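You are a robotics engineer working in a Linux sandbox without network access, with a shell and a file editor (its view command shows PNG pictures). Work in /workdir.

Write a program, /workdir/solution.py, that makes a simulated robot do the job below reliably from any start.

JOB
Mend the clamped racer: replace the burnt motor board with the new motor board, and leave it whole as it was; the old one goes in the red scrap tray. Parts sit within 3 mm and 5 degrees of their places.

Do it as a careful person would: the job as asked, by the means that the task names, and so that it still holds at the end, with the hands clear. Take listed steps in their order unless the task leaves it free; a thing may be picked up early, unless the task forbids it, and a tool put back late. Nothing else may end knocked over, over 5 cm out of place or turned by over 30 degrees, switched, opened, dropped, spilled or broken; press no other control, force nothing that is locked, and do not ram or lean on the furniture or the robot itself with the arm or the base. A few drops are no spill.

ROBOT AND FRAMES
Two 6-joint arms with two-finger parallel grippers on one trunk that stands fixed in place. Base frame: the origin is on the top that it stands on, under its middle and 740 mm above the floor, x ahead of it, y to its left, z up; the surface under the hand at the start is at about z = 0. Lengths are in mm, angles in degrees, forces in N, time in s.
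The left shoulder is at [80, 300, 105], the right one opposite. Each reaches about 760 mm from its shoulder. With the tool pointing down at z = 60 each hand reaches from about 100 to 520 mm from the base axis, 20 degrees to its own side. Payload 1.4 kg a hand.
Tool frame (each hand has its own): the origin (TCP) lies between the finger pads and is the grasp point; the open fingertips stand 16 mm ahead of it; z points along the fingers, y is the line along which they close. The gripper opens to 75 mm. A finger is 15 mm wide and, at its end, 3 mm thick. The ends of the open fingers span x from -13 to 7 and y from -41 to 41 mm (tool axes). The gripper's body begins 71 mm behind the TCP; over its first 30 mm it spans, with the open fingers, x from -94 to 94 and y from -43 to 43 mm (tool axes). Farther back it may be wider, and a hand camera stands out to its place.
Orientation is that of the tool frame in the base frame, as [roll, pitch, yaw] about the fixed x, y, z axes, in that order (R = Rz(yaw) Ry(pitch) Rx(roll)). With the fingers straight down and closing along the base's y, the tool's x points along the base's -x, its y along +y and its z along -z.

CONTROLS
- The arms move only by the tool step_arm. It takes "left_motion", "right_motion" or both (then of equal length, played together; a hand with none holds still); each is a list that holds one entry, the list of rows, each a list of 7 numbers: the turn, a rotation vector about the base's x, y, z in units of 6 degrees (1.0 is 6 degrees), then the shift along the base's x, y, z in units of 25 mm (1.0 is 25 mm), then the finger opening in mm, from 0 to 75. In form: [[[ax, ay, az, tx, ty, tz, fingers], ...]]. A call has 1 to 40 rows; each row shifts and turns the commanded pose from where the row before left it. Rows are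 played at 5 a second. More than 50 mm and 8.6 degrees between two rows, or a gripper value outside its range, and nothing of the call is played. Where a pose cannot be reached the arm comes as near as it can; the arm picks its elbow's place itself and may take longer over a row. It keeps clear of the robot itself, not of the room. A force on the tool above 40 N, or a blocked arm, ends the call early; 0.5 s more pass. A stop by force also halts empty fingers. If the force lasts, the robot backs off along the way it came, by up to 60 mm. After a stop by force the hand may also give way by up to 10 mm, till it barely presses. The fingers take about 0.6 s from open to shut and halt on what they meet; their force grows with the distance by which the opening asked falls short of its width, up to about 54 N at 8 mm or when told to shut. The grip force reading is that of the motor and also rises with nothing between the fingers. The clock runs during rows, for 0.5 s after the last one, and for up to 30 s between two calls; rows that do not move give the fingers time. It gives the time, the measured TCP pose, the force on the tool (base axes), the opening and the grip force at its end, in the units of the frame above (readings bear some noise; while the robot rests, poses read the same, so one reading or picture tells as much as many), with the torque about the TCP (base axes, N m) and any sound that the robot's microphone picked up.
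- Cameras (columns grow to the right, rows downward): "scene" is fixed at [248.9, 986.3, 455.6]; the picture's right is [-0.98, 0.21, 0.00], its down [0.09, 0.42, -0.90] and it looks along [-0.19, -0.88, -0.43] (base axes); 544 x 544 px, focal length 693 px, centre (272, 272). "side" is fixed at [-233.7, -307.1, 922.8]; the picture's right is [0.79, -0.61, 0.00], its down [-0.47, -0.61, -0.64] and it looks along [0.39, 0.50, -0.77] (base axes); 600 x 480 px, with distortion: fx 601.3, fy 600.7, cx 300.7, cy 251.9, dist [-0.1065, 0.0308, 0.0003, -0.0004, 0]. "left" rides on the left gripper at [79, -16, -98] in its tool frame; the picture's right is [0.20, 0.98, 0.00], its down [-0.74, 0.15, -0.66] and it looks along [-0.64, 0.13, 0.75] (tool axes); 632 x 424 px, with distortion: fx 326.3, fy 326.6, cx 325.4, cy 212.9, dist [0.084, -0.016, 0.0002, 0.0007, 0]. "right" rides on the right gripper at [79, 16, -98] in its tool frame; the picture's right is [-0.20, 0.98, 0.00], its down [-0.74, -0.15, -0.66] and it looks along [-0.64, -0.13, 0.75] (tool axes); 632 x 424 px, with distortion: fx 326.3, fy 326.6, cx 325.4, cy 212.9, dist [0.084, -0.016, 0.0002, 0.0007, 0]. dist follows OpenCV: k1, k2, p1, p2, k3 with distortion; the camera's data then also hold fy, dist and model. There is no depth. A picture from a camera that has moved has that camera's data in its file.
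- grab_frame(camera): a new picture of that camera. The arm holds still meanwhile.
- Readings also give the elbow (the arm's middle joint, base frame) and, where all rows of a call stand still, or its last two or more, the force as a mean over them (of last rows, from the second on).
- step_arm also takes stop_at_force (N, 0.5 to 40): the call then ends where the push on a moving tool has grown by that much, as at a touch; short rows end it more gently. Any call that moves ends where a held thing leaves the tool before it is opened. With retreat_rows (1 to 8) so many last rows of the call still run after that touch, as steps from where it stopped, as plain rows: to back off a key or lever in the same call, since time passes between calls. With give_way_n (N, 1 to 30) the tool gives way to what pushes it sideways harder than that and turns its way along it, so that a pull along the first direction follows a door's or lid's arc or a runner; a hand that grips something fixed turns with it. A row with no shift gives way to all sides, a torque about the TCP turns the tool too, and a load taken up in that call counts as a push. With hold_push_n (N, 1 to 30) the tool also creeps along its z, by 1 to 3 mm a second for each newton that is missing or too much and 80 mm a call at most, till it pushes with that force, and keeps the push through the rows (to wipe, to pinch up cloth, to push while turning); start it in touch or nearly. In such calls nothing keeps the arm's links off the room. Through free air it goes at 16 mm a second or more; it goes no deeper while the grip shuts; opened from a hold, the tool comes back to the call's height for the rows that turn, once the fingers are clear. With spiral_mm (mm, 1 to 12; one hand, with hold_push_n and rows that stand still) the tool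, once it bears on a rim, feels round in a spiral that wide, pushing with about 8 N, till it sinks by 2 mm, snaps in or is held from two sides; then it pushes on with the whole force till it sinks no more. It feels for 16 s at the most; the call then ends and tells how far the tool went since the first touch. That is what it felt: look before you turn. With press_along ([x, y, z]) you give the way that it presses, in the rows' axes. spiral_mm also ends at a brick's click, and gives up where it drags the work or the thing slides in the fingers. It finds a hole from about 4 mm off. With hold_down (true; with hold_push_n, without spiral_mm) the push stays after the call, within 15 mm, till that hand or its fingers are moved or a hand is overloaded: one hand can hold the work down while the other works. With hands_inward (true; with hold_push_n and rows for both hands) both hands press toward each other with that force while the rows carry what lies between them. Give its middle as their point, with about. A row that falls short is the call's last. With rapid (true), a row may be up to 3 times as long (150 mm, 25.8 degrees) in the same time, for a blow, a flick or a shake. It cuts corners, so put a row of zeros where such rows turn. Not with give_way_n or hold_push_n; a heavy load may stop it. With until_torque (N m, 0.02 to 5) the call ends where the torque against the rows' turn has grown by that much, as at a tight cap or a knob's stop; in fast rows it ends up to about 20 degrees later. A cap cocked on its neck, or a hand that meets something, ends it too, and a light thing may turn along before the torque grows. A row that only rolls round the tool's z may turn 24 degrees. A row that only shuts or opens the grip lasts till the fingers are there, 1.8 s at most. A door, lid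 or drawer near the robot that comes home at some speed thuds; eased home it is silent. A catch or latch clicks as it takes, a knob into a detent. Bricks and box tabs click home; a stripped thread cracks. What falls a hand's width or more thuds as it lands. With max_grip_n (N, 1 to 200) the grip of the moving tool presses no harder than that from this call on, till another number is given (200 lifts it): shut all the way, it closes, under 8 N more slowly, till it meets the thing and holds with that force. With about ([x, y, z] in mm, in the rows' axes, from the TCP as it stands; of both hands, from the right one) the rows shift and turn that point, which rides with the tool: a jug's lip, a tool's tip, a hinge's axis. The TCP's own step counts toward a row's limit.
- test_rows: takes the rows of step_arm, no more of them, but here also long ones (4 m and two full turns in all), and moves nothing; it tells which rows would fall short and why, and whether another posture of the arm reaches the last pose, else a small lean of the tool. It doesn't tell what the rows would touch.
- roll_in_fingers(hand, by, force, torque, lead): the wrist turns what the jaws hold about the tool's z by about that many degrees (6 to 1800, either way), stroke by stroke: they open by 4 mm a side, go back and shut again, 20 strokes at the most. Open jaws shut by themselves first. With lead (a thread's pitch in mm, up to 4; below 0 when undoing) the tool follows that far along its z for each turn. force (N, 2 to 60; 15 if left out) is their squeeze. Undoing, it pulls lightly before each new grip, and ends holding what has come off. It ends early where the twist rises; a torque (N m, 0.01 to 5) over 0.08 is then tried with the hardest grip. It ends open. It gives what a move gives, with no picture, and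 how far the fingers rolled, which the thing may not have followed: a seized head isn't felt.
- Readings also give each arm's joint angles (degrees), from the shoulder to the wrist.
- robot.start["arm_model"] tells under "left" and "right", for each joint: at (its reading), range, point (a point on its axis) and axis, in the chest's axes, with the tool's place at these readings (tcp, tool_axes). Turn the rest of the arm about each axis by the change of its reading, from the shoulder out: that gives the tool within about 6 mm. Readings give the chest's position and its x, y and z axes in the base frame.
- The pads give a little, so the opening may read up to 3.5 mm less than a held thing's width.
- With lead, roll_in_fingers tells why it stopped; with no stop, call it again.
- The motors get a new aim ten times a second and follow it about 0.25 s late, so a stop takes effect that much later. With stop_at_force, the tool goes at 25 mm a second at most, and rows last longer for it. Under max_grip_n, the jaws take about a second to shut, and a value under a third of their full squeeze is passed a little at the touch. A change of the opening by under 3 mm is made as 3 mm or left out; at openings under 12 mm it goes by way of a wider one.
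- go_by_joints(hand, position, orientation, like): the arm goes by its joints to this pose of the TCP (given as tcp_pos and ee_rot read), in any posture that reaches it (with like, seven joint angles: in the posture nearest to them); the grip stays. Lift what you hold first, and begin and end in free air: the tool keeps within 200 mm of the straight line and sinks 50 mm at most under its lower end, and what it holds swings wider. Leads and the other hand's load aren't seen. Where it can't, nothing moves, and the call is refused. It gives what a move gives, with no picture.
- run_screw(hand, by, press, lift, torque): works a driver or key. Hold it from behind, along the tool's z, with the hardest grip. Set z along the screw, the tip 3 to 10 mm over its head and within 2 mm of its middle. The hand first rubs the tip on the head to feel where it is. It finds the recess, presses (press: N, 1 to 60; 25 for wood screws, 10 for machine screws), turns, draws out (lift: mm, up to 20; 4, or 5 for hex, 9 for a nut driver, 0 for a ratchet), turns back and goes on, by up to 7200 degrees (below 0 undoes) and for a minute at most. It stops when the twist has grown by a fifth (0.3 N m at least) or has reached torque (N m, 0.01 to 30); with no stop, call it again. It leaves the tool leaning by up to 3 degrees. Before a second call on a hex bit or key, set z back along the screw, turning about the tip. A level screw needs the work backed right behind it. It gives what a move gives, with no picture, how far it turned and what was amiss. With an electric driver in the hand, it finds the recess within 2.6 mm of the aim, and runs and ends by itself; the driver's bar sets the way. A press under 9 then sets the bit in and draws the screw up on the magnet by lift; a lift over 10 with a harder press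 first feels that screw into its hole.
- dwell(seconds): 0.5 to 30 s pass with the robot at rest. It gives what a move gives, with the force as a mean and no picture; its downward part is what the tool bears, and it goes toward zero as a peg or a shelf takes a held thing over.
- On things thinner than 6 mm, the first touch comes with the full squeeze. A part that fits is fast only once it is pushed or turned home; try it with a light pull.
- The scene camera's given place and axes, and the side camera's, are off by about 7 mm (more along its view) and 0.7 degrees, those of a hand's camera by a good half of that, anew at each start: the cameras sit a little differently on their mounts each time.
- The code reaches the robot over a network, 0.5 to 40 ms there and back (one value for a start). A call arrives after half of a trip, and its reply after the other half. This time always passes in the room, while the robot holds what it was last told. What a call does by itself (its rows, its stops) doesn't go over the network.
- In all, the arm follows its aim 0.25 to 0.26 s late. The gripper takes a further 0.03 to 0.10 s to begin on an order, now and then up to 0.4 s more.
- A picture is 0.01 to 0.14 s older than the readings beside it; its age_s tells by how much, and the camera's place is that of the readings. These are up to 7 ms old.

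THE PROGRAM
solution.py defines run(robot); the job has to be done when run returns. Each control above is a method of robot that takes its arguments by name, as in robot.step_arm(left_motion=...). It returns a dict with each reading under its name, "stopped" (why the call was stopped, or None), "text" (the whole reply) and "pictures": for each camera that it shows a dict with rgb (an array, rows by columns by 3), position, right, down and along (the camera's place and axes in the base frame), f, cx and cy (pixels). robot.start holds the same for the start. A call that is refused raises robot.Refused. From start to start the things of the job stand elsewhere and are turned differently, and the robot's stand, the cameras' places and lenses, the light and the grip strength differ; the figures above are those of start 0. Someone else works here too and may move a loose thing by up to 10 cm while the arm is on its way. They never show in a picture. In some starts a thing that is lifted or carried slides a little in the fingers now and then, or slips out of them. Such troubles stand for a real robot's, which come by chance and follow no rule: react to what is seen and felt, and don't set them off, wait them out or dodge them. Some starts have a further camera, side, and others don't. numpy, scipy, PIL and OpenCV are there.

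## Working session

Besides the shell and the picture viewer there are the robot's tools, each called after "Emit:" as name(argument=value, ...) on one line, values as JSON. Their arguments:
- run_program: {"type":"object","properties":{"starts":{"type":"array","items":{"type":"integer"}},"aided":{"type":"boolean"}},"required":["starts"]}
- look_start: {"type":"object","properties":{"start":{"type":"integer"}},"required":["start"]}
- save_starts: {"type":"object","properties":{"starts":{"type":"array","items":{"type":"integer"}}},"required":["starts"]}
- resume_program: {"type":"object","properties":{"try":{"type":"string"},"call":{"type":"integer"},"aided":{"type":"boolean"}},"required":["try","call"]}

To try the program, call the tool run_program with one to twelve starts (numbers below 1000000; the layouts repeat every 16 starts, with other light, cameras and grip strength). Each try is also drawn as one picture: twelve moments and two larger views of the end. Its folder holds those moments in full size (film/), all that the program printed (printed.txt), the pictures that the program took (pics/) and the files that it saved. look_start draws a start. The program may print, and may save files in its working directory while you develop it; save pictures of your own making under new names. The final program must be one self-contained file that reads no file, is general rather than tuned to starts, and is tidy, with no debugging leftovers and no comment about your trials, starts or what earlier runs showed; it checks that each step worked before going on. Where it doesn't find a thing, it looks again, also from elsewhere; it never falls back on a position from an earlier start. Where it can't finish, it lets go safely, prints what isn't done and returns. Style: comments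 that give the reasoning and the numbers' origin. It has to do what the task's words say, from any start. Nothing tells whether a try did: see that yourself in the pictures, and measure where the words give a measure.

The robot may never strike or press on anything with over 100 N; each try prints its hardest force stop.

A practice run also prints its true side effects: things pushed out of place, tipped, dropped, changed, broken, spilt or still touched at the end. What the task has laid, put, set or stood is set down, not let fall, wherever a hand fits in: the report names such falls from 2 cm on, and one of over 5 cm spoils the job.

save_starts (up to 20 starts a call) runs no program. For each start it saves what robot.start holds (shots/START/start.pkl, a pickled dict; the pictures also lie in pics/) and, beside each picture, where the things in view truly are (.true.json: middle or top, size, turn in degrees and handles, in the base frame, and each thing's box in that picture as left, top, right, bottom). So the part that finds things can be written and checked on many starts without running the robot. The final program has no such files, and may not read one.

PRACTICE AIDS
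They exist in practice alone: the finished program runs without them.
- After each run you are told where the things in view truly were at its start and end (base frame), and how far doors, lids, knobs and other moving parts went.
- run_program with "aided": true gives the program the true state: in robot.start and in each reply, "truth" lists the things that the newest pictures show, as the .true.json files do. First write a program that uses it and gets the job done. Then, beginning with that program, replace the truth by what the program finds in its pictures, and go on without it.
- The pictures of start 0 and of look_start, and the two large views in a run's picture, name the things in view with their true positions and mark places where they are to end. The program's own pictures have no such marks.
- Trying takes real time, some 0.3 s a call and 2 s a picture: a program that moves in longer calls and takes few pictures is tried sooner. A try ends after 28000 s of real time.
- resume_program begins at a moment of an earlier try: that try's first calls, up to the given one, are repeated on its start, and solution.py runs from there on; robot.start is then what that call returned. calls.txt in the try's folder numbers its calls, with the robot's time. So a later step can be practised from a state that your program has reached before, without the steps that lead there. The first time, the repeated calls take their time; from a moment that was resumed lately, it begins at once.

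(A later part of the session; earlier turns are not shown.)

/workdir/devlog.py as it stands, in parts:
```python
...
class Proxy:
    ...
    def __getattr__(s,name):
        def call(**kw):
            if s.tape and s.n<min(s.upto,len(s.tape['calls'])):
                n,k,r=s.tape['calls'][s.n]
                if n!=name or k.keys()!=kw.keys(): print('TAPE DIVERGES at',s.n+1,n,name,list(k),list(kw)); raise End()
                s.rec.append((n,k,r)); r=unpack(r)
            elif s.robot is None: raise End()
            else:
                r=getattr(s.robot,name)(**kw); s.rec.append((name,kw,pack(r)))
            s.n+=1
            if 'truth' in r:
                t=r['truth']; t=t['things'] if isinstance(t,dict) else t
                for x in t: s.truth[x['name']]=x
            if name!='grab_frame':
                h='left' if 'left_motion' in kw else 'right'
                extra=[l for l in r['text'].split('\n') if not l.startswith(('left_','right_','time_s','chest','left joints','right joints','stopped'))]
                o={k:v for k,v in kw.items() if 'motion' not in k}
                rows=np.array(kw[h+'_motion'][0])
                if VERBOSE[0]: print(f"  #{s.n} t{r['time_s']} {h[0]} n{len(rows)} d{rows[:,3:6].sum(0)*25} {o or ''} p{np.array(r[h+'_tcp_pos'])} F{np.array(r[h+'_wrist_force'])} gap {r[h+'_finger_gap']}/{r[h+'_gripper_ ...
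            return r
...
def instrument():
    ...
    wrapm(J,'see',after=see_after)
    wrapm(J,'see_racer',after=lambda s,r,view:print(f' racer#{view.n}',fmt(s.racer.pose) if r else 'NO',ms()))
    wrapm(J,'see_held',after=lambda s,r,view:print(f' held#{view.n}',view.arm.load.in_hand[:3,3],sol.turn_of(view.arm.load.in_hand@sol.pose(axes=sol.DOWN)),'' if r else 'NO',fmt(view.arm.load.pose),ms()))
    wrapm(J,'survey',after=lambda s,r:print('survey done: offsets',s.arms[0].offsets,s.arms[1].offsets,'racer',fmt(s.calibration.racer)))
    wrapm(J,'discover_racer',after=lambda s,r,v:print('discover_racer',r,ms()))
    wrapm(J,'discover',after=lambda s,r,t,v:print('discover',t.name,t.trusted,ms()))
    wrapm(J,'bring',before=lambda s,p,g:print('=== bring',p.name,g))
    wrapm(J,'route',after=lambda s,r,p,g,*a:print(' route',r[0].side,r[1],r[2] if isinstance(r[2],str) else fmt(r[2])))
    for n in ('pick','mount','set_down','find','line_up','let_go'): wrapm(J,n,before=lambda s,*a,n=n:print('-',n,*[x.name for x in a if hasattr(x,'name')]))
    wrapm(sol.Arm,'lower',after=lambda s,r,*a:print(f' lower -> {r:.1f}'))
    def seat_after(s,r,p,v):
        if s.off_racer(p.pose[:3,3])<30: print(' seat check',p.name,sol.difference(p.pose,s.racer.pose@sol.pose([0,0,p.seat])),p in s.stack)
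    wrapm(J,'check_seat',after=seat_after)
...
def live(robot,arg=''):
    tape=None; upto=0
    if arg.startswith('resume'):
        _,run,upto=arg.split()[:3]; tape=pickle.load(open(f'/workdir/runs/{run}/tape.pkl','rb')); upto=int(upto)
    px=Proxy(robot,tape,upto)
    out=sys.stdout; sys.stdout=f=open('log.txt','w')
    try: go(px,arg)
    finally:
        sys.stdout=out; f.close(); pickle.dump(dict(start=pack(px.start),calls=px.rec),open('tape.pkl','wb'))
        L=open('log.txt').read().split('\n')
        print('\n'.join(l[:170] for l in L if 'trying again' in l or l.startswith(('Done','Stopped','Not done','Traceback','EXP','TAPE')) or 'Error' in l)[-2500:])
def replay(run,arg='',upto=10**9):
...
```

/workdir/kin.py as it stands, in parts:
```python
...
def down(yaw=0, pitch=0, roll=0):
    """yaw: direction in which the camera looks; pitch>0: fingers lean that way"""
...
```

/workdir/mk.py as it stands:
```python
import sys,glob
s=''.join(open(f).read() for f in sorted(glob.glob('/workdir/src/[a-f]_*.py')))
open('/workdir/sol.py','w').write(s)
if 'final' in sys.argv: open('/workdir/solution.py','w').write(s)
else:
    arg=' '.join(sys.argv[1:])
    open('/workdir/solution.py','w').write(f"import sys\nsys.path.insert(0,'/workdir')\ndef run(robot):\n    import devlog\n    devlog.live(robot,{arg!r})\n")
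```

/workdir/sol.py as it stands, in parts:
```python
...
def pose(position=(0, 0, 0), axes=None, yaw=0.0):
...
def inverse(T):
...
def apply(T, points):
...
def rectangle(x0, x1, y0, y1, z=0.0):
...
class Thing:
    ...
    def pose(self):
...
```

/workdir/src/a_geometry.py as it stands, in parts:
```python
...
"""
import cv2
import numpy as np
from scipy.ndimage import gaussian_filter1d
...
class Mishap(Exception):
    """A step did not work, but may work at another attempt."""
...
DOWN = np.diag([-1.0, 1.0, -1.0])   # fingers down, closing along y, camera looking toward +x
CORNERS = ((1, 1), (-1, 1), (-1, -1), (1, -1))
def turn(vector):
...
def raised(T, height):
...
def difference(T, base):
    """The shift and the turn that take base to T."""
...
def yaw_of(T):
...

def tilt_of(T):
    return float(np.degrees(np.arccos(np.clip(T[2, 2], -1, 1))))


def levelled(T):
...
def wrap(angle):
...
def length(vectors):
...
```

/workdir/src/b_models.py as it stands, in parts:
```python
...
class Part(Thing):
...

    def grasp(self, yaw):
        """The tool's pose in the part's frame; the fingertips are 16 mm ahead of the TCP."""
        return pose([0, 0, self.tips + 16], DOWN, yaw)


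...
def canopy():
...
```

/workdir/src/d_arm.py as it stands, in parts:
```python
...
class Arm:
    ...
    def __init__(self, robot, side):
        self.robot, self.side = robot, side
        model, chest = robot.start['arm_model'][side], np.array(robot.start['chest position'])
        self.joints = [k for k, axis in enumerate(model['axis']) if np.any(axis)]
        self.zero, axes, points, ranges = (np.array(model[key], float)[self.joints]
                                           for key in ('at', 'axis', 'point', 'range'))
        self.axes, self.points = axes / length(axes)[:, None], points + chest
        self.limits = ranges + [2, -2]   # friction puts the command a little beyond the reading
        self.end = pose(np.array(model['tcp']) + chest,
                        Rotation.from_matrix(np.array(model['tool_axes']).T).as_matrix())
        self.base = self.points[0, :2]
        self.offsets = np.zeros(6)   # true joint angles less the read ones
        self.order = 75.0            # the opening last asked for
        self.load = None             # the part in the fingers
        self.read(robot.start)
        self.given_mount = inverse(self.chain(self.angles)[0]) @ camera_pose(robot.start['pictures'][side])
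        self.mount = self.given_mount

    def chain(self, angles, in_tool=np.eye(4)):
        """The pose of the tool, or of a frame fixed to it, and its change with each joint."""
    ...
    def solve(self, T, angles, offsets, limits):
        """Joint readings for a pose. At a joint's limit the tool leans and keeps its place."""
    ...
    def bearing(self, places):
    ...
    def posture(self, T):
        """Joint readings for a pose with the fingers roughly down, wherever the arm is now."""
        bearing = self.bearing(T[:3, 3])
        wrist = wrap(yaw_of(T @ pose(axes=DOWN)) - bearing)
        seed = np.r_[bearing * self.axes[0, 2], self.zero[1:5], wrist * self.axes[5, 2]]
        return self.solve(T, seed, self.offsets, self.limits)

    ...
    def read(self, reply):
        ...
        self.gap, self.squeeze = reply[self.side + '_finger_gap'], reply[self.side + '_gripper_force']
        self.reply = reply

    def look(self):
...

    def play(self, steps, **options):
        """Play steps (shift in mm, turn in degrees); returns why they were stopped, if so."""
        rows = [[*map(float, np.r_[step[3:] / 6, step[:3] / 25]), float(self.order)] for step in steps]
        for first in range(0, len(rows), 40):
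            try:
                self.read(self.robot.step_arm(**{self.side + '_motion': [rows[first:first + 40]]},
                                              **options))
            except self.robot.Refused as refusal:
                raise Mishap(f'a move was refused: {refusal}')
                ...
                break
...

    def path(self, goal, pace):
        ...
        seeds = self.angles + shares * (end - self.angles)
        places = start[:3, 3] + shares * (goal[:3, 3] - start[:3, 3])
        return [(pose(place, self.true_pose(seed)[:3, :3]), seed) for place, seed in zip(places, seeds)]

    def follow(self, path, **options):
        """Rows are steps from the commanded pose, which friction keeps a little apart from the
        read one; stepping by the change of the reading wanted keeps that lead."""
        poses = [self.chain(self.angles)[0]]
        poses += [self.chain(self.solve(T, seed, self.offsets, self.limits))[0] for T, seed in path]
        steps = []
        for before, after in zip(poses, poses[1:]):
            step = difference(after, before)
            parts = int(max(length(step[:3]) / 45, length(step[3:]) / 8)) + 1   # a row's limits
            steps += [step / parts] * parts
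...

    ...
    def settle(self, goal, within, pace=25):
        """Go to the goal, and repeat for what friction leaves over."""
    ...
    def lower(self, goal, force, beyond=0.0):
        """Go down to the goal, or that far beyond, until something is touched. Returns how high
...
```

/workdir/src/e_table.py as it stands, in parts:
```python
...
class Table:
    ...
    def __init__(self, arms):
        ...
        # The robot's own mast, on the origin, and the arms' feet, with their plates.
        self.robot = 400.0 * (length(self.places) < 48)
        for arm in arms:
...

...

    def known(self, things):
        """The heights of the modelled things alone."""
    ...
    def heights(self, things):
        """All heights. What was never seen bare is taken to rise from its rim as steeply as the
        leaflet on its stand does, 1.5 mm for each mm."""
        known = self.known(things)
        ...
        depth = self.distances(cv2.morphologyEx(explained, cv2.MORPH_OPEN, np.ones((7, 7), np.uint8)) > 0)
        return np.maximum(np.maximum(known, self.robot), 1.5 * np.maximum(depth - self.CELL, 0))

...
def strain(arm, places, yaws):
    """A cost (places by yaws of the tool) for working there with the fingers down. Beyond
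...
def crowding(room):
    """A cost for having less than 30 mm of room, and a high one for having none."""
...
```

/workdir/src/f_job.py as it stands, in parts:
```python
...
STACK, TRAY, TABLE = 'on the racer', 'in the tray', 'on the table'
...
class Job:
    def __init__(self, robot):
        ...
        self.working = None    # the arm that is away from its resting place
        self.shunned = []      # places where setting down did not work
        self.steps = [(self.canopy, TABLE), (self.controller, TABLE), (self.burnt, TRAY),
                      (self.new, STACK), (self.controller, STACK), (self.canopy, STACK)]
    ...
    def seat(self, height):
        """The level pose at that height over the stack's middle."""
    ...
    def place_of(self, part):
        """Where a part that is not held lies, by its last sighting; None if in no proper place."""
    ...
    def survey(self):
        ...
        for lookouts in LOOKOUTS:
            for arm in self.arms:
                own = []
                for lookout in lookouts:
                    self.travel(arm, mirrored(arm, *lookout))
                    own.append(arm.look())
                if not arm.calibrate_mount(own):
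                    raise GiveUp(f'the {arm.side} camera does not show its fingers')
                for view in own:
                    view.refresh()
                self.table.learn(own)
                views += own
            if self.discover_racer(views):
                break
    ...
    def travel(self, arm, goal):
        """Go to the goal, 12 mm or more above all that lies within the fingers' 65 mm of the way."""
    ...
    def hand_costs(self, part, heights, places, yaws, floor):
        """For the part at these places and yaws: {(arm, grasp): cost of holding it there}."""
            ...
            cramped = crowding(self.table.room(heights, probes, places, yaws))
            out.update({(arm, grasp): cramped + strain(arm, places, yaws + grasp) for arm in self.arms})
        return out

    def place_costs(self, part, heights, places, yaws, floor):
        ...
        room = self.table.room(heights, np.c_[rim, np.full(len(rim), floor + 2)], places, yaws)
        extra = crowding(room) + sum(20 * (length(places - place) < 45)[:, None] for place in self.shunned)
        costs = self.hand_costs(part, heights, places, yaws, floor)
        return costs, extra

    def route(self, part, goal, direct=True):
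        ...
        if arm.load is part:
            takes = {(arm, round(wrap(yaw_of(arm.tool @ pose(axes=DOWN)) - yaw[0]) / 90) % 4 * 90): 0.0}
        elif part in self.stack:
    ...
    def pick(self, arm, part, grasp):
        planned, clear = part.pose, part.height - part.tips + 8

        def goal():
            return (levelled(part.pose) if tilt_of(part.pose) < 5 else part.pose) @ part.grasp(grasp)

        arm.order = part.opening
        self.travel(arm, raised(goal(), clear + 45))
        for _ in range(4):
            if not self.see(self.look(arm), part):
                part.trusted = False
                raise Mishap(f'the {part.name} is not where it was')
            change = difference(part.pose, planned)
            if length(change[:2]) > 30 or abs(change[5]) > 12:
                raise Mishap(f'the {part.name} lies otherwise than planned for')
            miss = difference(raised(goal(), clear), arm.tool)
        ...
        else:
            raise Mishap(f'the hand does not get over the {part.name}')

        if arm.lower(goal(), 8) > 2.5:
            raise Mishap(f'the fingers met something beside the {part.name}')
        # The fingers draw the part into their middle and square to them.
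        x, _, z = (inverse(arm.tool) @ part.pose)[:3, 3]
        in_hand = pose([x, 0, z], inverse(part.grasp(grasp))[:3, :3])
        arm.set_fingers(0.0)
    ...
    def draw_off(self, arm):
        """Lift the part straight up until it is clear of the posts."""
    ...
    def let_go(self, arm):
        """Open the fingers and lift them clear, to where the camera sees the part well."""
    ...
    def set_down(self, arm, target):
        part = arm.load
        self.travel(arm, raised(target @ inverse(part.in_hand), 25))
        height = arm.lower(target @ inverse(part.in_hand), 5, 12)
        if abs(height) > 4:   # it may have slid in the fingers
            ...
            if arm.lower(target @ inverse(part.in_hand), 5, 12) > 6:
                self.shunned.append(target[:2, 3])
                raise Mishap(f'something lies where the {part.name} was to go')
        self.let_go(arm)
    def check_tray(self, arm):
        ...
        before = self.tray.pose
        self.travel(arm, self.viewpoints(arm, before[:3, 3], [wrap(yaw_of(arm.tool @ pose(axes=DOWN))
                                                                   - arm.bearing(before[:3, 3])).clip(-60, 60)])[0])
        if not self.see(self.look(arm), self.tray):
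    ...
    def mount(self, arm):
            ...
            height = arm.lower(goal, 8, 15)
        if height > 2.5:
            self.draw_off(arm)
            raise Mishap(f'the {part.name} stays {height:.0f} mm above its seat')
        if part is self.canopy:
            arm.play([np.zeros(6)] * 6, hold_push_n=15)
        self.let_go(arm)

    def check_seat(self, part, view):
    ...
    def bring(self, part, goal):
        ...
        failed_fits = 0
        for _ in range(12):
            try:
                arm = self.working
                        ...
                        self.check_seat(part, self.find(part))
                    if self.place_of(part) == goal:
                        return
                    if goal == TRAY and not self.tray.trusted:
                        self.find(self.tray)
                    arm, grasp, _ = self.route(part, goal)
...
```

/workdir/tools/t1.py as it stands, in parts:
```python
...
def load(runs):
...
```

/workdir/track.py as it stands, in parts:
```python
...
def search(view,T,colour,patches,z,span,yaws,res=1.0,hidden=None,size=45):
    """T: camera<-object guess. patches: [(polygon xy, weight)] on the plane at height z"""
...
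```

View /tmp/m.png

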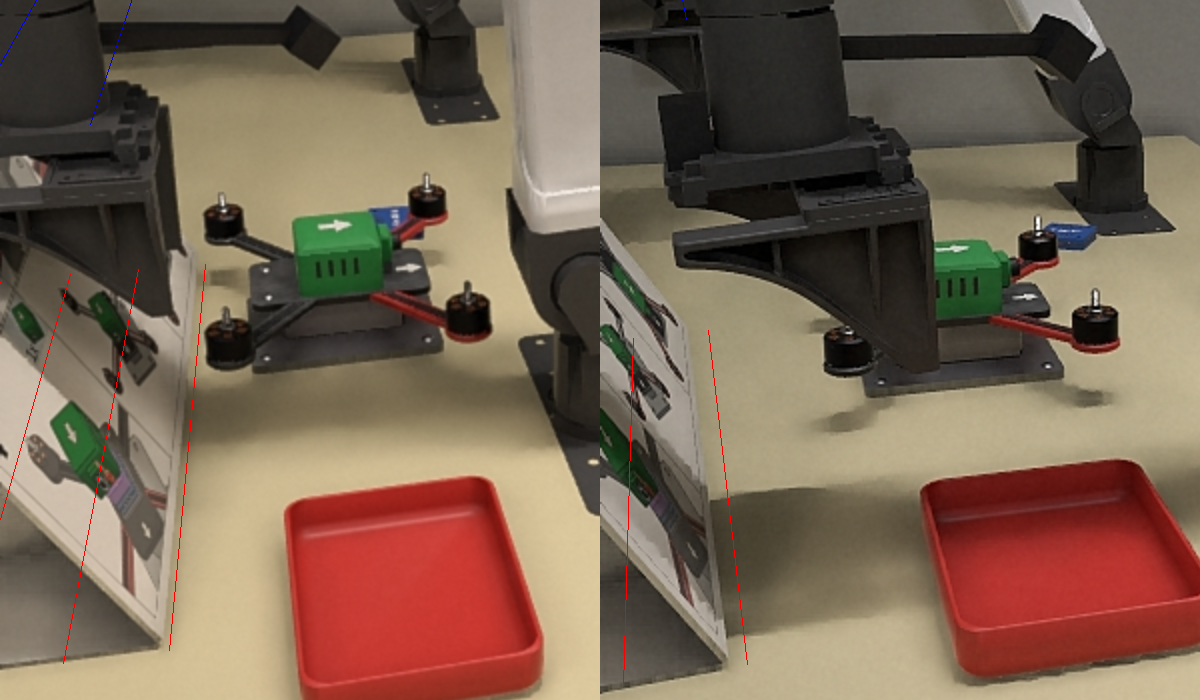

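```bash
cd /workdir && python - <<'E'
import sys,json,cv2,numpy as np
from sol import *
for s,pts in ((0,[(160,645),(0,488)]),(5,[(725-600,665),(0,540)])):
    d=f'shots/{s}/pics/000_scene'
    c=json.load(open(d+'.json')); t=[x for x in json.load(open(d+'.true.json'))['things'] if x['name']=='leaflet'][0]
    R=np.array([c['right'],c['down'],c['along']]); T=inverse(pose(t['centre'],yaw=t['yaw']+90))
    e=apply(T,c['position'])
    for u,v in pts:
        ray=T[:3,:3]@R.T@np.r_[(u/2-c['cx'])/c['f'],((v+300)/2-c['cy'])/c['f'],1]
        print(s,e+ray*(210-e[1])/ray[1])
for s in range(16):
    t=[x for x in json.load(open(f'shots/{s}/pics/000_scene.true.json'))['things'] if x['name']=='leaflet']
    import pickle; st=pickle.load(open(f'shots/{s}/start.pkl','rb'))
    print(s,[(x['centre'],x['yaw']) for x in t],st['left_tcp_pos'],st['right_tcp_pos'])
E
ls runs/022_start22/film runs/022_start22/pics | head -40
```

```text
0 [ -92.64253306  210.         -128.53114915]
0 [-36.04828094 210.         -31.96626713]
5 [ -87.52291054  210.         -130.83848499]
5 [-46.36917399 210.         -66.25493914]
0 [([404.0, 237.0, 133.0], -92.0)] [304.7, 296.6, 132.3] [397.2, -295.6, 120.7]
1 [([495.0, 112.0, 133.0], -81.0)] [305.5, 296.6, 119.2] [397.7, -295.8, 120.8]
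2 [([541.0, 255.0, 133.0], -99.0)] [397.7, 296.1, 109.2] [397.1, -296.5, 120.7]
3 [([499.0, 157.0, 133.0], -109.0)] [398.1, 295.7, 117.7] [398.0, -296.7, 120.7]
4 [([496.0, 31.0, 133.0], -86.0)] [386.3, 221.4, 134.0] [399.4, -296.4, 127.3]
5 [([505.0, 179.0, 133.0], -86.0)] [307.4, 296.1, 117.1] [396.9, -296.2, 120.7]
6 [([450.0, -11.0, 133.0], -92.0)] [396.8, 295.8, 118.2] [396.7, -295.7, 123.3]
7 [([499.0, 65.0, 133.0], -76.0)] [301.9, 296.6, 144.7] [397.4, -295.6, 120.5]
8 [([580.0, 153.0, 133.0], -98.0)] [396.7, 295.8, 115.1] [396.9, -295.5, 120.5]
9 [([492.0, 44.0, 133.0], -97.0)] [396.6, 296.1, 114.8] [398.5, -296.0, 120.2]
10 [([519.0, 266.0, 133.0], -107.0)] [395.1, 295.8, 115.2] [397.1, -295.7, 120.9]
11 [([524.0, -74.0, 133.0], -83.0)] [395.9, 295.6, 115.2] [396.7, -296.1, 120.5]
12 [([458.0, 20.0, 133.0], -102.0)] [395.8, 295.8, 109.9] [398.1, -295.6, 119.8]
13 [([542.0, 80.0, 133.0], -78.0)] [397.3, 296.1, 118.9] [397.2, -295.8, 120.9]
14 [([535.0, 274.0, 133.0], -93.0)] [396.8, 295.2, 115.1] [397.3, -296.1, 120.7]
15 [([504.0, -156.0, 133.0], -86.0)] [398.7, 295.9, 120.2] [397.6, -296.1, 120.5]
runs/022_start22/film:
00_0s.png
01_1s.png
02_2s.png
03_3s.png
04_4s.png
05_4s.png
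06_4s.png
07_5s.png
08_6s.png
09_7s.png
10_8s.png
11_8s.png

runs/022_start22/pics:
000_left.json
000_left.png
000_right.json
000_right.png
000_scene.json
000_scene.png
000_side.json
000_side.png
002_scene.json
002_scene.png
004_scene.json
004_scene.png
006_scene.json
006_scene.png
008_scene.json
008_scene.png
010_scene.json
010_scene.png
012_scene.json
012_scene.png
014_scene.json
014_scene.png
016_scene.json
016_scene.png
018_scene.json
```

```bash
cd /workdir && python - <<'E'
import pickle,re,numpy as np,cv2
from sol import *
D=pickle.load(open('/tmp/res22.pkl','rb'))
print(len(D))
ims=[]
for zs in ((19,28),(80,130)):
    im=np.full((900,700,3),255,np.uint8)
    f=lambda p:(int((p[0]+70)*2),int((60-p[1])*2))
    cv2.circle(im,f((0,0)),80,(0,0,0),1); cv2.circle(im,f((60,-300)),70,(0,0,0),1); cv2.rectangle(im,f((25,-200)),f((95,-400)),(0,0,0),1)
    for p,z,yaw,t in D:
        if z not in zs: continue
        m=re.search(r'short: row ([\d, ]+)\((.*)short by ([\d.]+)',t)
        col=(0,170,0) if not m else ((0,0,255) if 'body' in m[2] else (255,0,0))
        if m and '3' not in m[1]: col=(200,200,0)
        c=p-79*np.array([np.cos(np.radians(yaw)),np.sin(np.radians(yaw))])
        cv2.line(im,f(p),f(p+(c-p)*.25),col,1); cv2.circle(im,f(p),3,col,-1)
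    ims.append(im)
cv2.imwrite('/tmp/m.png',np.hstack(ims))
E
```

```text
653
```

View /tmp/m.png

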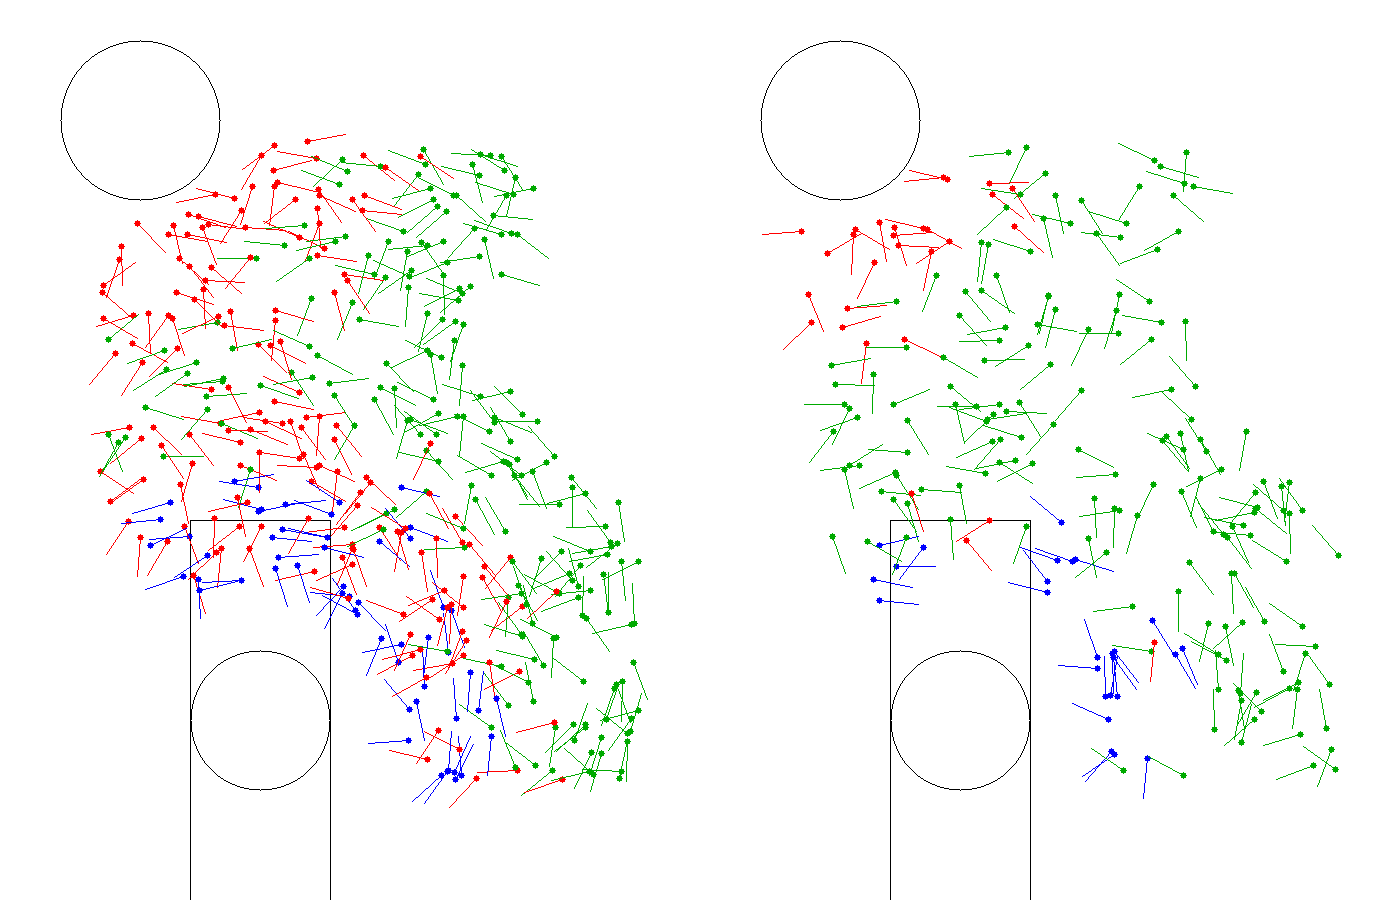

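```bash
cd /workdir && python - <<'E'
import pickle,re
R=pickle.load(open('runs/019_start22/res.pkl','rb'))
print(R[90,19,0][:400]); print(R[90,19,-15][:400]); print(R[0,19,0][:400])
D=pickle.load(open('/tmp/res22.pkl','rb'))
print([t for *_,t in D if 'short' not in t][:2])
E
```

```text
right hand would fall short: row 2, 3, 4, 5, 6, 7, 8, 9, 10, 11, 12, 13, 14, 15, 16, 17, 18, 19, 20, 21, 22, 23, 24, 25, 26, 27, 28, 29 (row 2: the arm would meet the robot's body; short by 31.0 mm and 8.0 degrees; no clear posture reaches the last pose from here)
right hand would fall short: row 2, 3, 4, 5, 6, 7, 8, 15, 16, 17, 18, 19, 20, 21, 22, 23, 24, 25, 26, 27, 28, 29 (row 2: the arm would meet the robot's body; short by 14.0 mm and 3.0 degrees; no clear posture reaches the last pose from here)
right hand would fall short: row 9, 10, 11, 12, 13, 14, 15, 16, 17, 18, 19, 20, 21, 22, 23, 24, 25, 26, 27, 28, 29 (row 9: the arm would meet the robot's body; short by 7.0 mm and 0.0 degrees; no clear posture reaches the last pose from here)
['every row is in reach', 'every row is in reach']
```

```bash
cd /workdir && python - <<'E'
import re
def sub(f,a,b,n=1):
    s=open(f).read(); assert s.count(a)>=1,(f,a); assert n!=1 or s.count(a)==1,(f,a,s.count(a)); open(f,'w').write(s.replace(a,b))
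A,B,C,D,E,F=['src/'+x for x in ('a_geometry.py','b_models.py','c_vision.py','d_arm.py','e_table.py','f_job.py')]
sub(A,'''def tilt_of(T):''','''def heading(tool):
    """The yaw of a hand whose fingers point roughly down."""
    return yaw_of(tool @ pose(axes=DOWN))


def tilt_of(T):''')
sub(B,'''    def grasp(self, yaw):
        """The tool's pose in the part's frame; the fingertips are 16 mm ahead of the TCP."""
        return pose([0, 0, self.tips + 16], DOWN, yaw)
''','''    def grasp(self, yaw, lean=0):
        """The tool's pose in the part's frame; the fingertips are 16 mm ahead of the TCP."""
        return pose([0, 0, self.tips], DOWN @ turn([0, lean, 0]), yaw) @ pose([0, 0, -16])
''')
sub(D,"wrist = wrap(yaw_of(T @ pose(axes=DOWN)) - bearing)","wrist = wrap(heading(T) - bearing)")
sub(D,'''        self.load = None             # the part in the fingers
''','''        self.load = None             # the part in the fingers
        self.sounds = []             # what the microphone picked up during its moves
''')
sub(D,'''        self.reply = reply
''','''        self.sounds += re.findall(r'\\w+', str(reply.get('heard', '')))
        self.reply = reply
''')
sub(A,"import cv2\n","import re\n\nimport cv2\n")
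sub(D,'''    def play(self, steps, **options):
        """Play steps (shift in mm, turn in degrees); returns why they were stopped, if so."""
        rows = [[*map(float, np.r_[step[3:] / 6, step[:3] / 25]), float(self.order)] for step in steps]
        for first in range(0, len(rows), 40):
            try:
                self.read(self.robot.step_arm(**{self.side + '_motion': [rows[first:first + 40]]},
                                              **options))
''','''    def motion(self, steps):
        """Steps (shift in mm, turn in degrees) as the robot takes them."""
        rows = [np.r_[step[3:] / 6, step[:3] / 25, self.order].tolist() for step in steps]
        return {self.side + '_motion': [rows]}

    def play(self, steps, **options):
        """Play steps; returns why they were stopped, if so."""
        for first in range(0, len(steps), 40):
            try:
                self.read(self.robot.step_arm(**self.motion(steps[first:first + 40]), **options))
''')
sub(D,'''        places = start[:3, 3] + shares * (goal[:3, 3] - start[:3, 3])
''','''        places = start[:3, 3] + shares * (goal[:3, 3] - start[:3, 3])
        # Within 160 mm of its own foot the hand may meet it, so there the line bends round.
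        away = places[:, :2] - self.base
        radii = length(np.array([start[:2, 3], goal[:2, 3]]) - self.base)
        least = np.minimum(radii[0] + shares * (radii[1] - radii[0]), 160)
        places[:, :2] = self.base + away * np.maximum(least / length(away)[:, None], 1)
''')
sub(D,'''    def follow(self, path, **options):
        """Rows are steps from the commanded pose, which friction keeps a little apart from the
        read one; stepping by the change of the reading wanted keeps that lead."""
        poses = [self.chain(self.angles)[0]]
        poses += [self.chain(self.solve(T, seed, self.offsets, self.limits))[0] for T, seed in path]
        steps = []
        for before, after in zip(poses, poses[1:]):
            step = difference(after, before)
            parts''','''    def steps(self, path):
        """Rows are steps from the commanded pose, which friction keeps a little apart from the
        read one; stepping by the change of the reading wanted keeps that lead."""
        poses = [self.chain(self.angles)[0]]
        poses += [self.chain(self.solve(T, seed, self.offsets, self.limits))[0] for T, seed in path]
        return [difference(after, before) for before, after in zip(poses, poses[1:])]

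    def reaches(self, goal):
        """Whether the robot lets the hand come down to the goal, with 3 mm to spare all round."""
        path, seed = self.path(raised(goal, 80), 25)[::-4][::-1], self.posture(goal)
        around = [(pose([3 * sx, 3 * sy, 0]) @ goal, seed) for sx, sy in CORNERS]
        reply = self.robot.test_rows(**self.motion(self.steps(path + around)))
        short = reply.get(self.side + ' hand would fall short', '').split('(')[0]
        return all(int(row) <= len(path) for row in re.findall(r'\\d+', short))

    def follow(self, path, **options):
        steps = []
        for step in self.steps(path):
            parts''')
sub(E,"leaflet on its stand does, 1.5 mm for each mm.","leaflet on its stand does: 60 degrees, or 1.75 mm for each mm.")
sub(E,"1.5 * np.maximum(depth","1.75 * np.maximum(depth")
sub(E,"400.0 * (length(self.places) < 48)","400.0 * (length(self.places) < 58)")
sub(F,'''        self.shunned = []      # places where setting down did not work
''','''        self.setbacks = []     # (arm, tool pose, cost) of what did not work
''')
sub(F,'''            out.update({(arm, grasp): cramped + strain(arm, places, yaws + grasp) for arm in self.arms})
        return out
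''','''            for arm in self.arms:
                out[arm, grasp] = cramped + strain(arm, places, yaws + grasp)
            for arm, T, cost in self.setbacks:
                out[arm, grasp] += cost * np.outer(length(places - T[:2, 3]) < 30,
                                                   np.abs(wrap(yaws + grasp - heading(T))) < 40)
        return out

    def setback(self, arm, T, cost, message):
        """Make the tool pose T less likely to be chosen again; returns the Mishap to raise."""
        self.setbacks.append((arm, T, cost))
        return Mishap(message)
''')
sub(F,'''        extra = crowding(room) + sum(20 * (length(places - place) < 45)[:, None] for place in self.shunned)
        costs = self.hand_costs(part, heights, places, yaws, floor)
        return costs, extra
''','''        return self.hand_costs(part, heights, places, yaws, floor), crowding(room)
''')
sub(F,"round(wrap(yaw_of(arm.tool @ pose(axes=DOWN)) - yaw[0]) / 90)","round(wrap(heading(arm.tool) - yaw[0]) / 90)")
sub(F,'''        planned, clear = part.pose, part.height - part.tips + 8

        def goal():
            return (levelled(part.pose) if tilt_of(part.pose) < 5 else part.pose) @ part.grasp(grasp)

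        arm.order = part.opening
''','''        planned, clear = part.pose, part.height - part.tips + 8

        def goal():
            return (levelled(part.pose) if tilt_of(part.pose) < 5 else part.pose) @ hold

        # Close to the robot's feet and mast, the hand may only fit in with a lean.
        arm.order = part.opening
        for lean in (0, 6, -6, 12, -12, 18, -18):
            hold = part.grasp(grasp, lean)
            if arm.reaches(goal()):
                break
        else:
            raise self.setback(arm, goal(), 50, f'the {arm.side} hand does not fit by the {part.name}')
''')
sub(F,"raise Mishap(f'the hand does not get over the {part.name}')","raise self.setback(arm, goal(), 5, f'the hand does not get over the {part.name}')")
sub(F,"raise Mishap(f'the fingers met something beside the {part.name}')","raise self.setback(arm, goal(), 5, f'the fingers met something beside the {part.name}')")
sub(F,"inverse(part.grasp(grasp))[:3, :3])","inverse(hold)[:3, :3])")
sub(F,'''        self.travel(arm, raised(target @ inverse(part.in_hand), 25))
''','''        goal = target @ inverse(part.in_hand)
        if not arm.reaches(goal):
            raise self.setback(arm, goal, 50, f'the {arm.side} hand does not fit where the {part.name} was to go')
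        self.travel(arm, raised(goal, 25))
''')
sub(F,'''                self.shunned.append(target[:2, 3])
''','''                self.table.note_obstacle(target[:2, 3])
''')
sub(E,'''    def known(self, things):''','''    def note_obstacle(self, place):
        self.votes[length(self.places - place) < 35] = -50

    def known(self, things):''')
sub(F,'''[wrap(yaw_of(arm.tool @ pose(axes=DOWN))
                                                                   - arm.bearing(before[:3, 3])).clip(-60, 60)])[0])''','''[wrap(heading(arm.tool) - arm.bearing(before[:3, 3])).clip(-60, 60)])[0])''')
sub(F,'''        if height > 2.5:
            self.draw_off(arm)
            raise Mishap(f'the {part.name} stays {height:.0f} mm above its seat')
        if part is self.canopy:
            arm.play([np.zeros(6)] * 6, hold_push_n=15)
        self.let_go(arm)
''','''        if height > 4:
            self.draw_off(arm)
            raise Mishap(f'the {part.name} stays {height:.0f} mm above its seat')
        self.let_go(arm)

    def snapped(self):
        """The canopy pops as it comes off its catch, and snaps as it goes home."""
        return [sound for sound in self.fitter.sounds if sound in ('pop', 'snap')][-1:] == ['snap']

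    def press_home(self):
        """Press on the middle of the canopy with shut fingers. Held in them it would bear on
        one edge; free, it levels itself, and its catch takes at 15 to 20 N."""
        arm = self.fitter
        top = self.seat(self.canopy.seat + self.canopy.height + 16) @ pose(axes=DOWN)
        arm.order = 0.0
        self.travel(arm, raised(top, 15))
        arm.settle(raised(top, 8), 2, 8)
        if abs(arm.lower(top, 4, 8)) < 6:
            for force in (22, 30):
                if not self.snapped():
                    arm.play([np.zeros(6)] * 10, hold_push_n=force)
        arm.settle(raised(top, 35), 8, 12)
        return self.snapped()
''')
sub(F,'''                    if self.place_of(part) == goal:
                        return
''','''                    if self.place_of(part) == goal:
                        if goal != STACK or part is not self.canopy or self.press_home():
                            return
''')
sub(F,"for _ in range(12):\n            try:","for _ in range(20):\n            try:")
E
python - <<'E'
s=open('/workdir/devlog.py').read()
s=s.replace("            if name!='grab_frame':","            if name=='test_rows':\n                if 'every' not in r['text']: print(f'  #{s.n} test',r['text'][:120])\n            elif name!='grab_frame':")
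s=s.replace("'line_up','let_go')","'line_up','let_go','press_home')")
s=s.replace("[:170] for l in L","[:100] for l in L").replace("[-2500:])","[-(2500 if 'exp' in arg else 600):])")
open('/workdir/devlog.py','w').write(s)
E
python mk.py
```

```text
(no output)
```

Emit:
run_program(starts=[22,17,18,19,20,21,23,24])

```text
start 22: the program ran to its end; ended at 358 s after 329 calls; force stops 0; side effects: none; picture: runs/023_start22/film.png
truly, at the start (base frame, mm): new motor board middle [67.0, -147.0, 5.0], turned 74.0 degrees; drone canopy middle [197.0, 60.0, 58.0], turned -90.0 degrees; red scrap tray top [200.0, 350.0, 4.0], turned -90.0 degrees; scrap tray middle [200.0, 350.0, 13.0], turned -90.0 degrees; glue gun middle [565.0, -460.0, 18.0], turned -86.0 degrees; leaflet middle [450.0, -11.0, 133.0], turned -92.0 degrees; duct tape middle [565.0, 580.0, 24.0], turned -94.0 degrees
truly, at the end (base frame, mm): new motor board middle [203.0, -82.0, 5.0], turned -60.0 degrees; flight controller middle [315.0, 234.0, 5.0], turned -75.0 degrees; drone canopy middle [231.0, 210.0, 18.0], turned -150.0 degrees; burnt motor board middle [197.0, 361.0, 9.0], turned -105.0 degrees; red scrap tray top [200.0, 350.0, 4.0], turned -90.0 degrees; scrap tray middle [200.0, 350.0, 13.0], turned -90.0 degrees; leaflet middle [450.0, -11.0, 133.0], turned -92.0 degrees; duct tape middle [565.0, 580.0, 24.0], turned -94.0 degrees
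 left hand does not fit by the new motor board; trying again
the left hand does not fit by the new motor board; trying again
the left hand does not fit by the new motor board; trying again
the left hand does not fit by the new motor board; trying again
the left hand does not fit by the new motor board; trying again
the left hand does not fit by the new motor board; trying again
the left hand does not fit by the new motor board; trying again
Stopped: the new motor board could not be brought on the racer.
Not done: new motor board on the racer; flight controller on the racer; canopy on the racer

start 17: the program ran to its end; ended at 374 s after 343 calls; force stops 0; side effects: none; picture: runs/023_start17/film.png
truly, at the start (base frame, mm): new motor board middle [197.0, -140.0, 5.0], turned 102.0 degrees; drone canopy middle [197.0, 60.0, 58.0], turned -90.0 degrees; red scrap tray top [200.0, 350.0, 4.0], turned -90.0 degrees; scrap tray middle [200.0, 350.0, 13.0], turned -90.0 degrees; glue gun middle [565.0, -460.0, 18.0], turned -86.0 degrees; leaflet middle [495.0, 112.0, 133.0], turned -81.0 degrees; duct tape middle [565.0, 580.0, 24.0], turned -94.0 degrees
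truly, at the end (base frame, mm): new motor board middle [212.0, -82.0, 5.0], turned -61.0 degrees; flight controller middle [306.0, 266.0, 5.0], turned -90.0 degrees; drone canopy middle [239.0, 211.0, 18.0], turned -150.0 degrees; burnt motor board middle [197.0, 362.0, 9.0], turned 0.0 degrees; red scrap tray top [200.0, 350.0, 4.0], turned -90.0 degrees; scrap tray middle [200.0, 350.0, 13.0], turned -90.0 degrees; leaflet middle [495.0, 112.0, 133.0], turned -81.0 degrees; duct tape middle [565.0, 580.0, 24.0], turned -94.0 degrees
 left hand does not fit by the new motor board; trying again
the left hand does not fit by the new motor board; trying again
the left hand does not fit by the new motor board; trying again
the left hand does not fit by the new motor board; trying again
the left hand does not fit by the new motor board; trying again
the left hand does not fit by the new motor board; trying again
the left hand does not fit by the new motor board; trying again
Stopped: the new motor board could not be brought on the racer.
Not done: new motor board on the racer; flight controller on the racer; canopy on the racer

start 18: the program ran to its end; ended at 372 s after 359 calls; force stops 0; side effects: none; picture: runs/023_start18/film.png
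truly, at the start (base frame, mm): new motor board middle [101.0, -67.0, 5.0], turned -115.0 degrees; drone canopy middle [197.0, 160.0, 58.0], turned -90.0 degrees; red scrap tray top [200.0, 450.0, 4.0], turned -90.0 degrees; leaflet middle [541.0, 255.0, 133.0], turned -99.0 degrees; glue gun middle [565.0, -360.0, 18.0], turned -86.0 degrees; scrap tray middle [200.0, 450.0, 13.0], turned -90.0 degrees; duct tape middle [565.0, 680.0, 24.0], turned -94.0 degrees
truly, at the end (base frame, mm): new motor board middle [233.0, 0.0, 5.0], turned 169.0 degrees; flight controller middle [335.0, 300.0, 5.0], turned -90.0 degrees; drone canopy middle [340.0, 188.0, 18.0], turned -90.0 degrees; burnt motor board middle [197.0, 453.0, 9.0], turned -90.0 degrees; red scrap tray top [200.0, 450.0, 4.0], turned -90.0 degrees; scrap tray middle [200.0, 450.0, 13.0], turned -90.0 degrees; leaflet middle [541.0, 255.0, 133.0], turned -99.0 degrees
left hand does not fit by the new motor board; trying again
the left hand does not fit by the new motor board; trying again
the left hand does not fit by the new motor board; trying again
something lies where the new motor board was to go; trying again
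the left hand does not fit by the new motor board; trying again
the left hand does not fit by the new motor board; trying again
the left hand does not fit by the new motor board; trying again
Stopped: the new motor board could not be brought on the racer.
Not done: new motor board on the racer; flight controller on the racer; canopy on the racer

start 19: the program ran to its end; ended at 357 s after 337 calls; force stops 0; side effects: none; picture: runs/023_start19/film.png
truly, at the start (base frame, mm): new motor board middle [244.0, -164.0, 5.0], turned 82.0 degrees; drone canopy middle [197.0, 60.0, 58.0], turned -90.0 degrees; red scrap tray top [200.0, 350.0, 4.0], turned -90.0 degrees; leaflet middle [499.0, 157.0, 133.0], turned -109.0 degrees; scrap tray middle [200.0, 350.0, 13.0], turned -90.0 degrees; glue gun middle [565.0, -460.0, 18.0], turned -86.0 degrees; duct tape middle [565.0, 580.0, 24.0], turned -94.0 degrees
truly, at the end (base frame, mm): new motor board middle [175.0, -35.0, 5.0], turned -101.0 degrees; flight controller middle [325.0, 235.0, 5.0], turned -90.0 degrees; drone canopy middle [239.0, 210.0, 18.0], turned -150.0 degrees; burnt motor board middle [198.0, 361.0, 9.0], turned -105.0 degrees; red scrap tray top [200.0, 350.0, 4.0], turned -90.0 degrees; scrap tray middle [200.0, 350.0, 13.0], turned -90.0 degrees; leaflet middle [499.0, 157.0, 133.0], turned -109.0 degrees; duct tape middle [565.0, 580.0, 24.0], turned -94.0 degrees
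 left hand does not fit by the new motor board; trying again
the left hand does not fit by the new motor board; trying again
the left hand does not fit by the new motor board; trying again
the left hand does not fit by the new motor board; trying again
the left hand does not fit by the new motor board; trying again
the left hand does not fit by the new motor board; trying again
the left hand does not fit by the new motor board; trying again
Stopped: the new motor board could not be brought on the racer.
Not done: new motor board on the racer; flight controller on the racer; canopy on the racer

start 20: the program ran to its end; ended at 253 s after 182 calls; force stops 0; side effects: none; picture: runs/023_start20/film.png
truly, at the start (base frame, mm): new motor board middle [168.0, -59.0, 5.0], turned -96.0 degrees; drone canopy middle [197.0, 60.0, 58.0], turned -90.0 degrees; red scrap tray top [200.0, 350.0, 4.0], turned -90.0 degrees; leaflet middle [496.0, 31.0, 133.0], turned -86.0 degrees; scrap tray middle [200.0, 350.0, 13.0], turned -90.0 degrees; glue gun middle [565.0, -460.0, 18.0], turned -86.0 degrees; duct tape middle [565.0, 580.0, 24.0], turned -94.0 degrees
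truly, at the end (base frame, mm): new motor board middle [205.0, 60.0, 49.0], turned -90.0 degrees; drone canopy middle [197.0, 60.0, 58.0], turned -90.0 degrees; burnt motor board middle [196.0, 360.0, 9.0], turned -105.0 degrees; red scrap tray top [200.0, 350.0, 4.0], turned -90.0 degrees; scrap tray middle [200.0, 350.0, 13.0], turned -90.0 degrees; glue gun middle [565.0, -460.0, 18.0], turned -86.0 degrees; leaflet middle [496.0, 31.0, 133.0], turned -86.0 degrees
the fingers shut to 46.8 mm, which is not the burnt motor board; trying again
Done: the new motor board is in the racer, the burnt one in the tray.

start 21: the program ran to its end; ended at 162 s after 244 calls; force stops 0; side effects: none; picture: runs/023_start21/film.png
truly, at the start (base frame, mm): new motor board middle [126.0, -192.0, 5.0], turned -30.0 degrees; drone canopy middle [247.0, 60.0, 58.0], turned -90.0 degrees; red scrap tray top [250.0, 350.0, 4.0], turned -90.0 degrees; scrap tray middle [250.0, 350.0, 13.0], turned -90.0 degrees; leaflet middle [505.0, 179.0, 133.0], turned -86.0 degrees; glue gun middle [615.0, -460.0, 18.0], turned -86.0 degrees; duct tape middle [615.0, 580.0, 24.0], turned -94.0 degrees
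truly, at the end (base frame, mm): new motor board middle [126.0, -192.0, 5.0], turned -30.0 degrees; flight controller middle [119.0, 144.0, 5.0], turned -90.0 degrees; drone canopy middle [257.0, 211.0, 18.0], turned -135.0 degrees; burnt motor board middle [247.0, 352.0, 9.0], turned -89.0 degrees; red scrap tray top [250.0, 350.0, 4.0], turned -90.0 degrees; scrap tray middle [250.0, 350.0, 13.0], turned -90.0 degrees; leaflet middle [505.0, 179.0, 133.0], turned -86.0 degrees; duct tape middle [615.0, 580.0, 24.0], turned -94.0 degrees; glue gun middle [615.0, -460.0, 18.0], turned -86.0 degrees
hand does not fit by the new motor board; trying again
the right hand does not fit by the new motor board; trying again
the right hand does not fit by the new motor board; trying again
the right hand does not fit by the new motor board; trying again
the right hand does not fit by the new motor board; trying again
the right hand does not fit by the new motor board; trying again
the right hand does not fit by the new motor board; trying again
Stopped: the new motor board could not be brought on the racer.
Not done: new motor board on the racer; flight controller on the racer; canopy on the racer

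start 23: the program ran to its end; ended at 338 s after 268 calls; force stops 0; side effects: none; picture: runs/023_start23/film.png
truly, at the start (base frame, mm): new motor board middle [161.0, -100.0, 5.0], turned 120.0 degrees; drone canopy middle [247.0, 60.0, 58.0], turned -90.0 degrees; red scrap tray top [250.0, 350.0, 4.0], turned -90.0 degrees; scrap tray middle [250.0, 350.0, 13.0], turned -90.0 degrees; glue gun middle [615.0, -460.0, 18.0], turned -86.0 degrees; leaflet middle [499.0, 65.0, 133.0], turned -76.0 degrees
truly, at the end (base frame, mm): new motor board middle [161.0, -100.0, 5.0], turned 120.0 degrees; flight controller middle [109.0, 78.0, 5.0], turned -135.0 degrees; drone canopy middle [260.0, 207.0, 18.0], turned -135.0 degrees; burnt motor board middle [244.0, 349.0, 9.0], turned -90.0 degrees; red scrap tray top [250.0, 350.0, 4.0], turned -90.0 degrees; scrap tray middle [250.0, 350.0, 13.0], turned -90.0 degrees; leaflet middle [499.0, 65.0, 133.0], turned -76.0 degrees
hing beside the new motor board; trying again
the left hand does not fit by the new motor board; trying again
the fingers met something beside the new motor board; trying again
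the fingers met something beside the new motor board; trying again
the fingers met something beside the new motor board; trying again
the fingers met something beside the new motor board; trying again
the fingers met something beside the new motor board; trying again
Stopped: the new motor board could not be brought on the racer.
Not done: new motor board on the racer; flight controller on the racer; canopy on the racer

start 24: the program ran to its end; ended at 347 s after 335 calls; force stops 0; side effects: none; picture: runs/023_start24/film.png
truly, at the start (base frame, mm): new motor board middle [242.0, -216.0, 5.0], turned 87.0 degrees; drone canopy middle [247.0, 60.0, 58.0], turned -90.0 degrees; red scrap tray top [250.0, 350.0, 4.0], turned -90.0 degrees; scrap tray middle [250.0, 350.0, 13.0], turned -90.0 degrees; leaflet middle [580.0, 153.0, 133.0], turned -98.0 degrees; glue gun middle [615.0, -460.0, 18.0], turned -86.0 degrees; duct tape middle [615.0, 580.0, 24.0], turned -94.0 degrees
truly, at the end (base frame, mm): new motor board middle [235.0, -71.0, 5.0], turned 178.0 degrees; flight controller middle [105.0, 93.0, 5.0], turned -136.0 degrees; drone canopy middle [258.0, 207.0, 18.0], turned -135.0 degrees; burnt motor board middle [246.0, 350.0, 9.0], turned -90.0 degrees; red scrap tray top [250.0, 350.0, 4.0], turned -90.0 degrees; scrap tray middle [250.0, 350.0, 13.0], turned -90.0 degrees; leaflet middle [580.0, 153.0, 133.0], turned -98.0 degrees
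 left hand does not fit by the new motor board; trying again
the left hand does not fit by the new motor board; trying again
the left hand does not fit by the new motor board; trying again
the left hand does not fit by the new motor board; trying again
the left hand does not fit by the new motor board; trying again
the left hand does not fit by the new motor board; trying again
the left hand does not fit by the new motor board; trying again
Stopped: the new motor board could not be brought on the racer.
Not done: new motor board on the racer; flight controller on the racer; canopy on the racer
```

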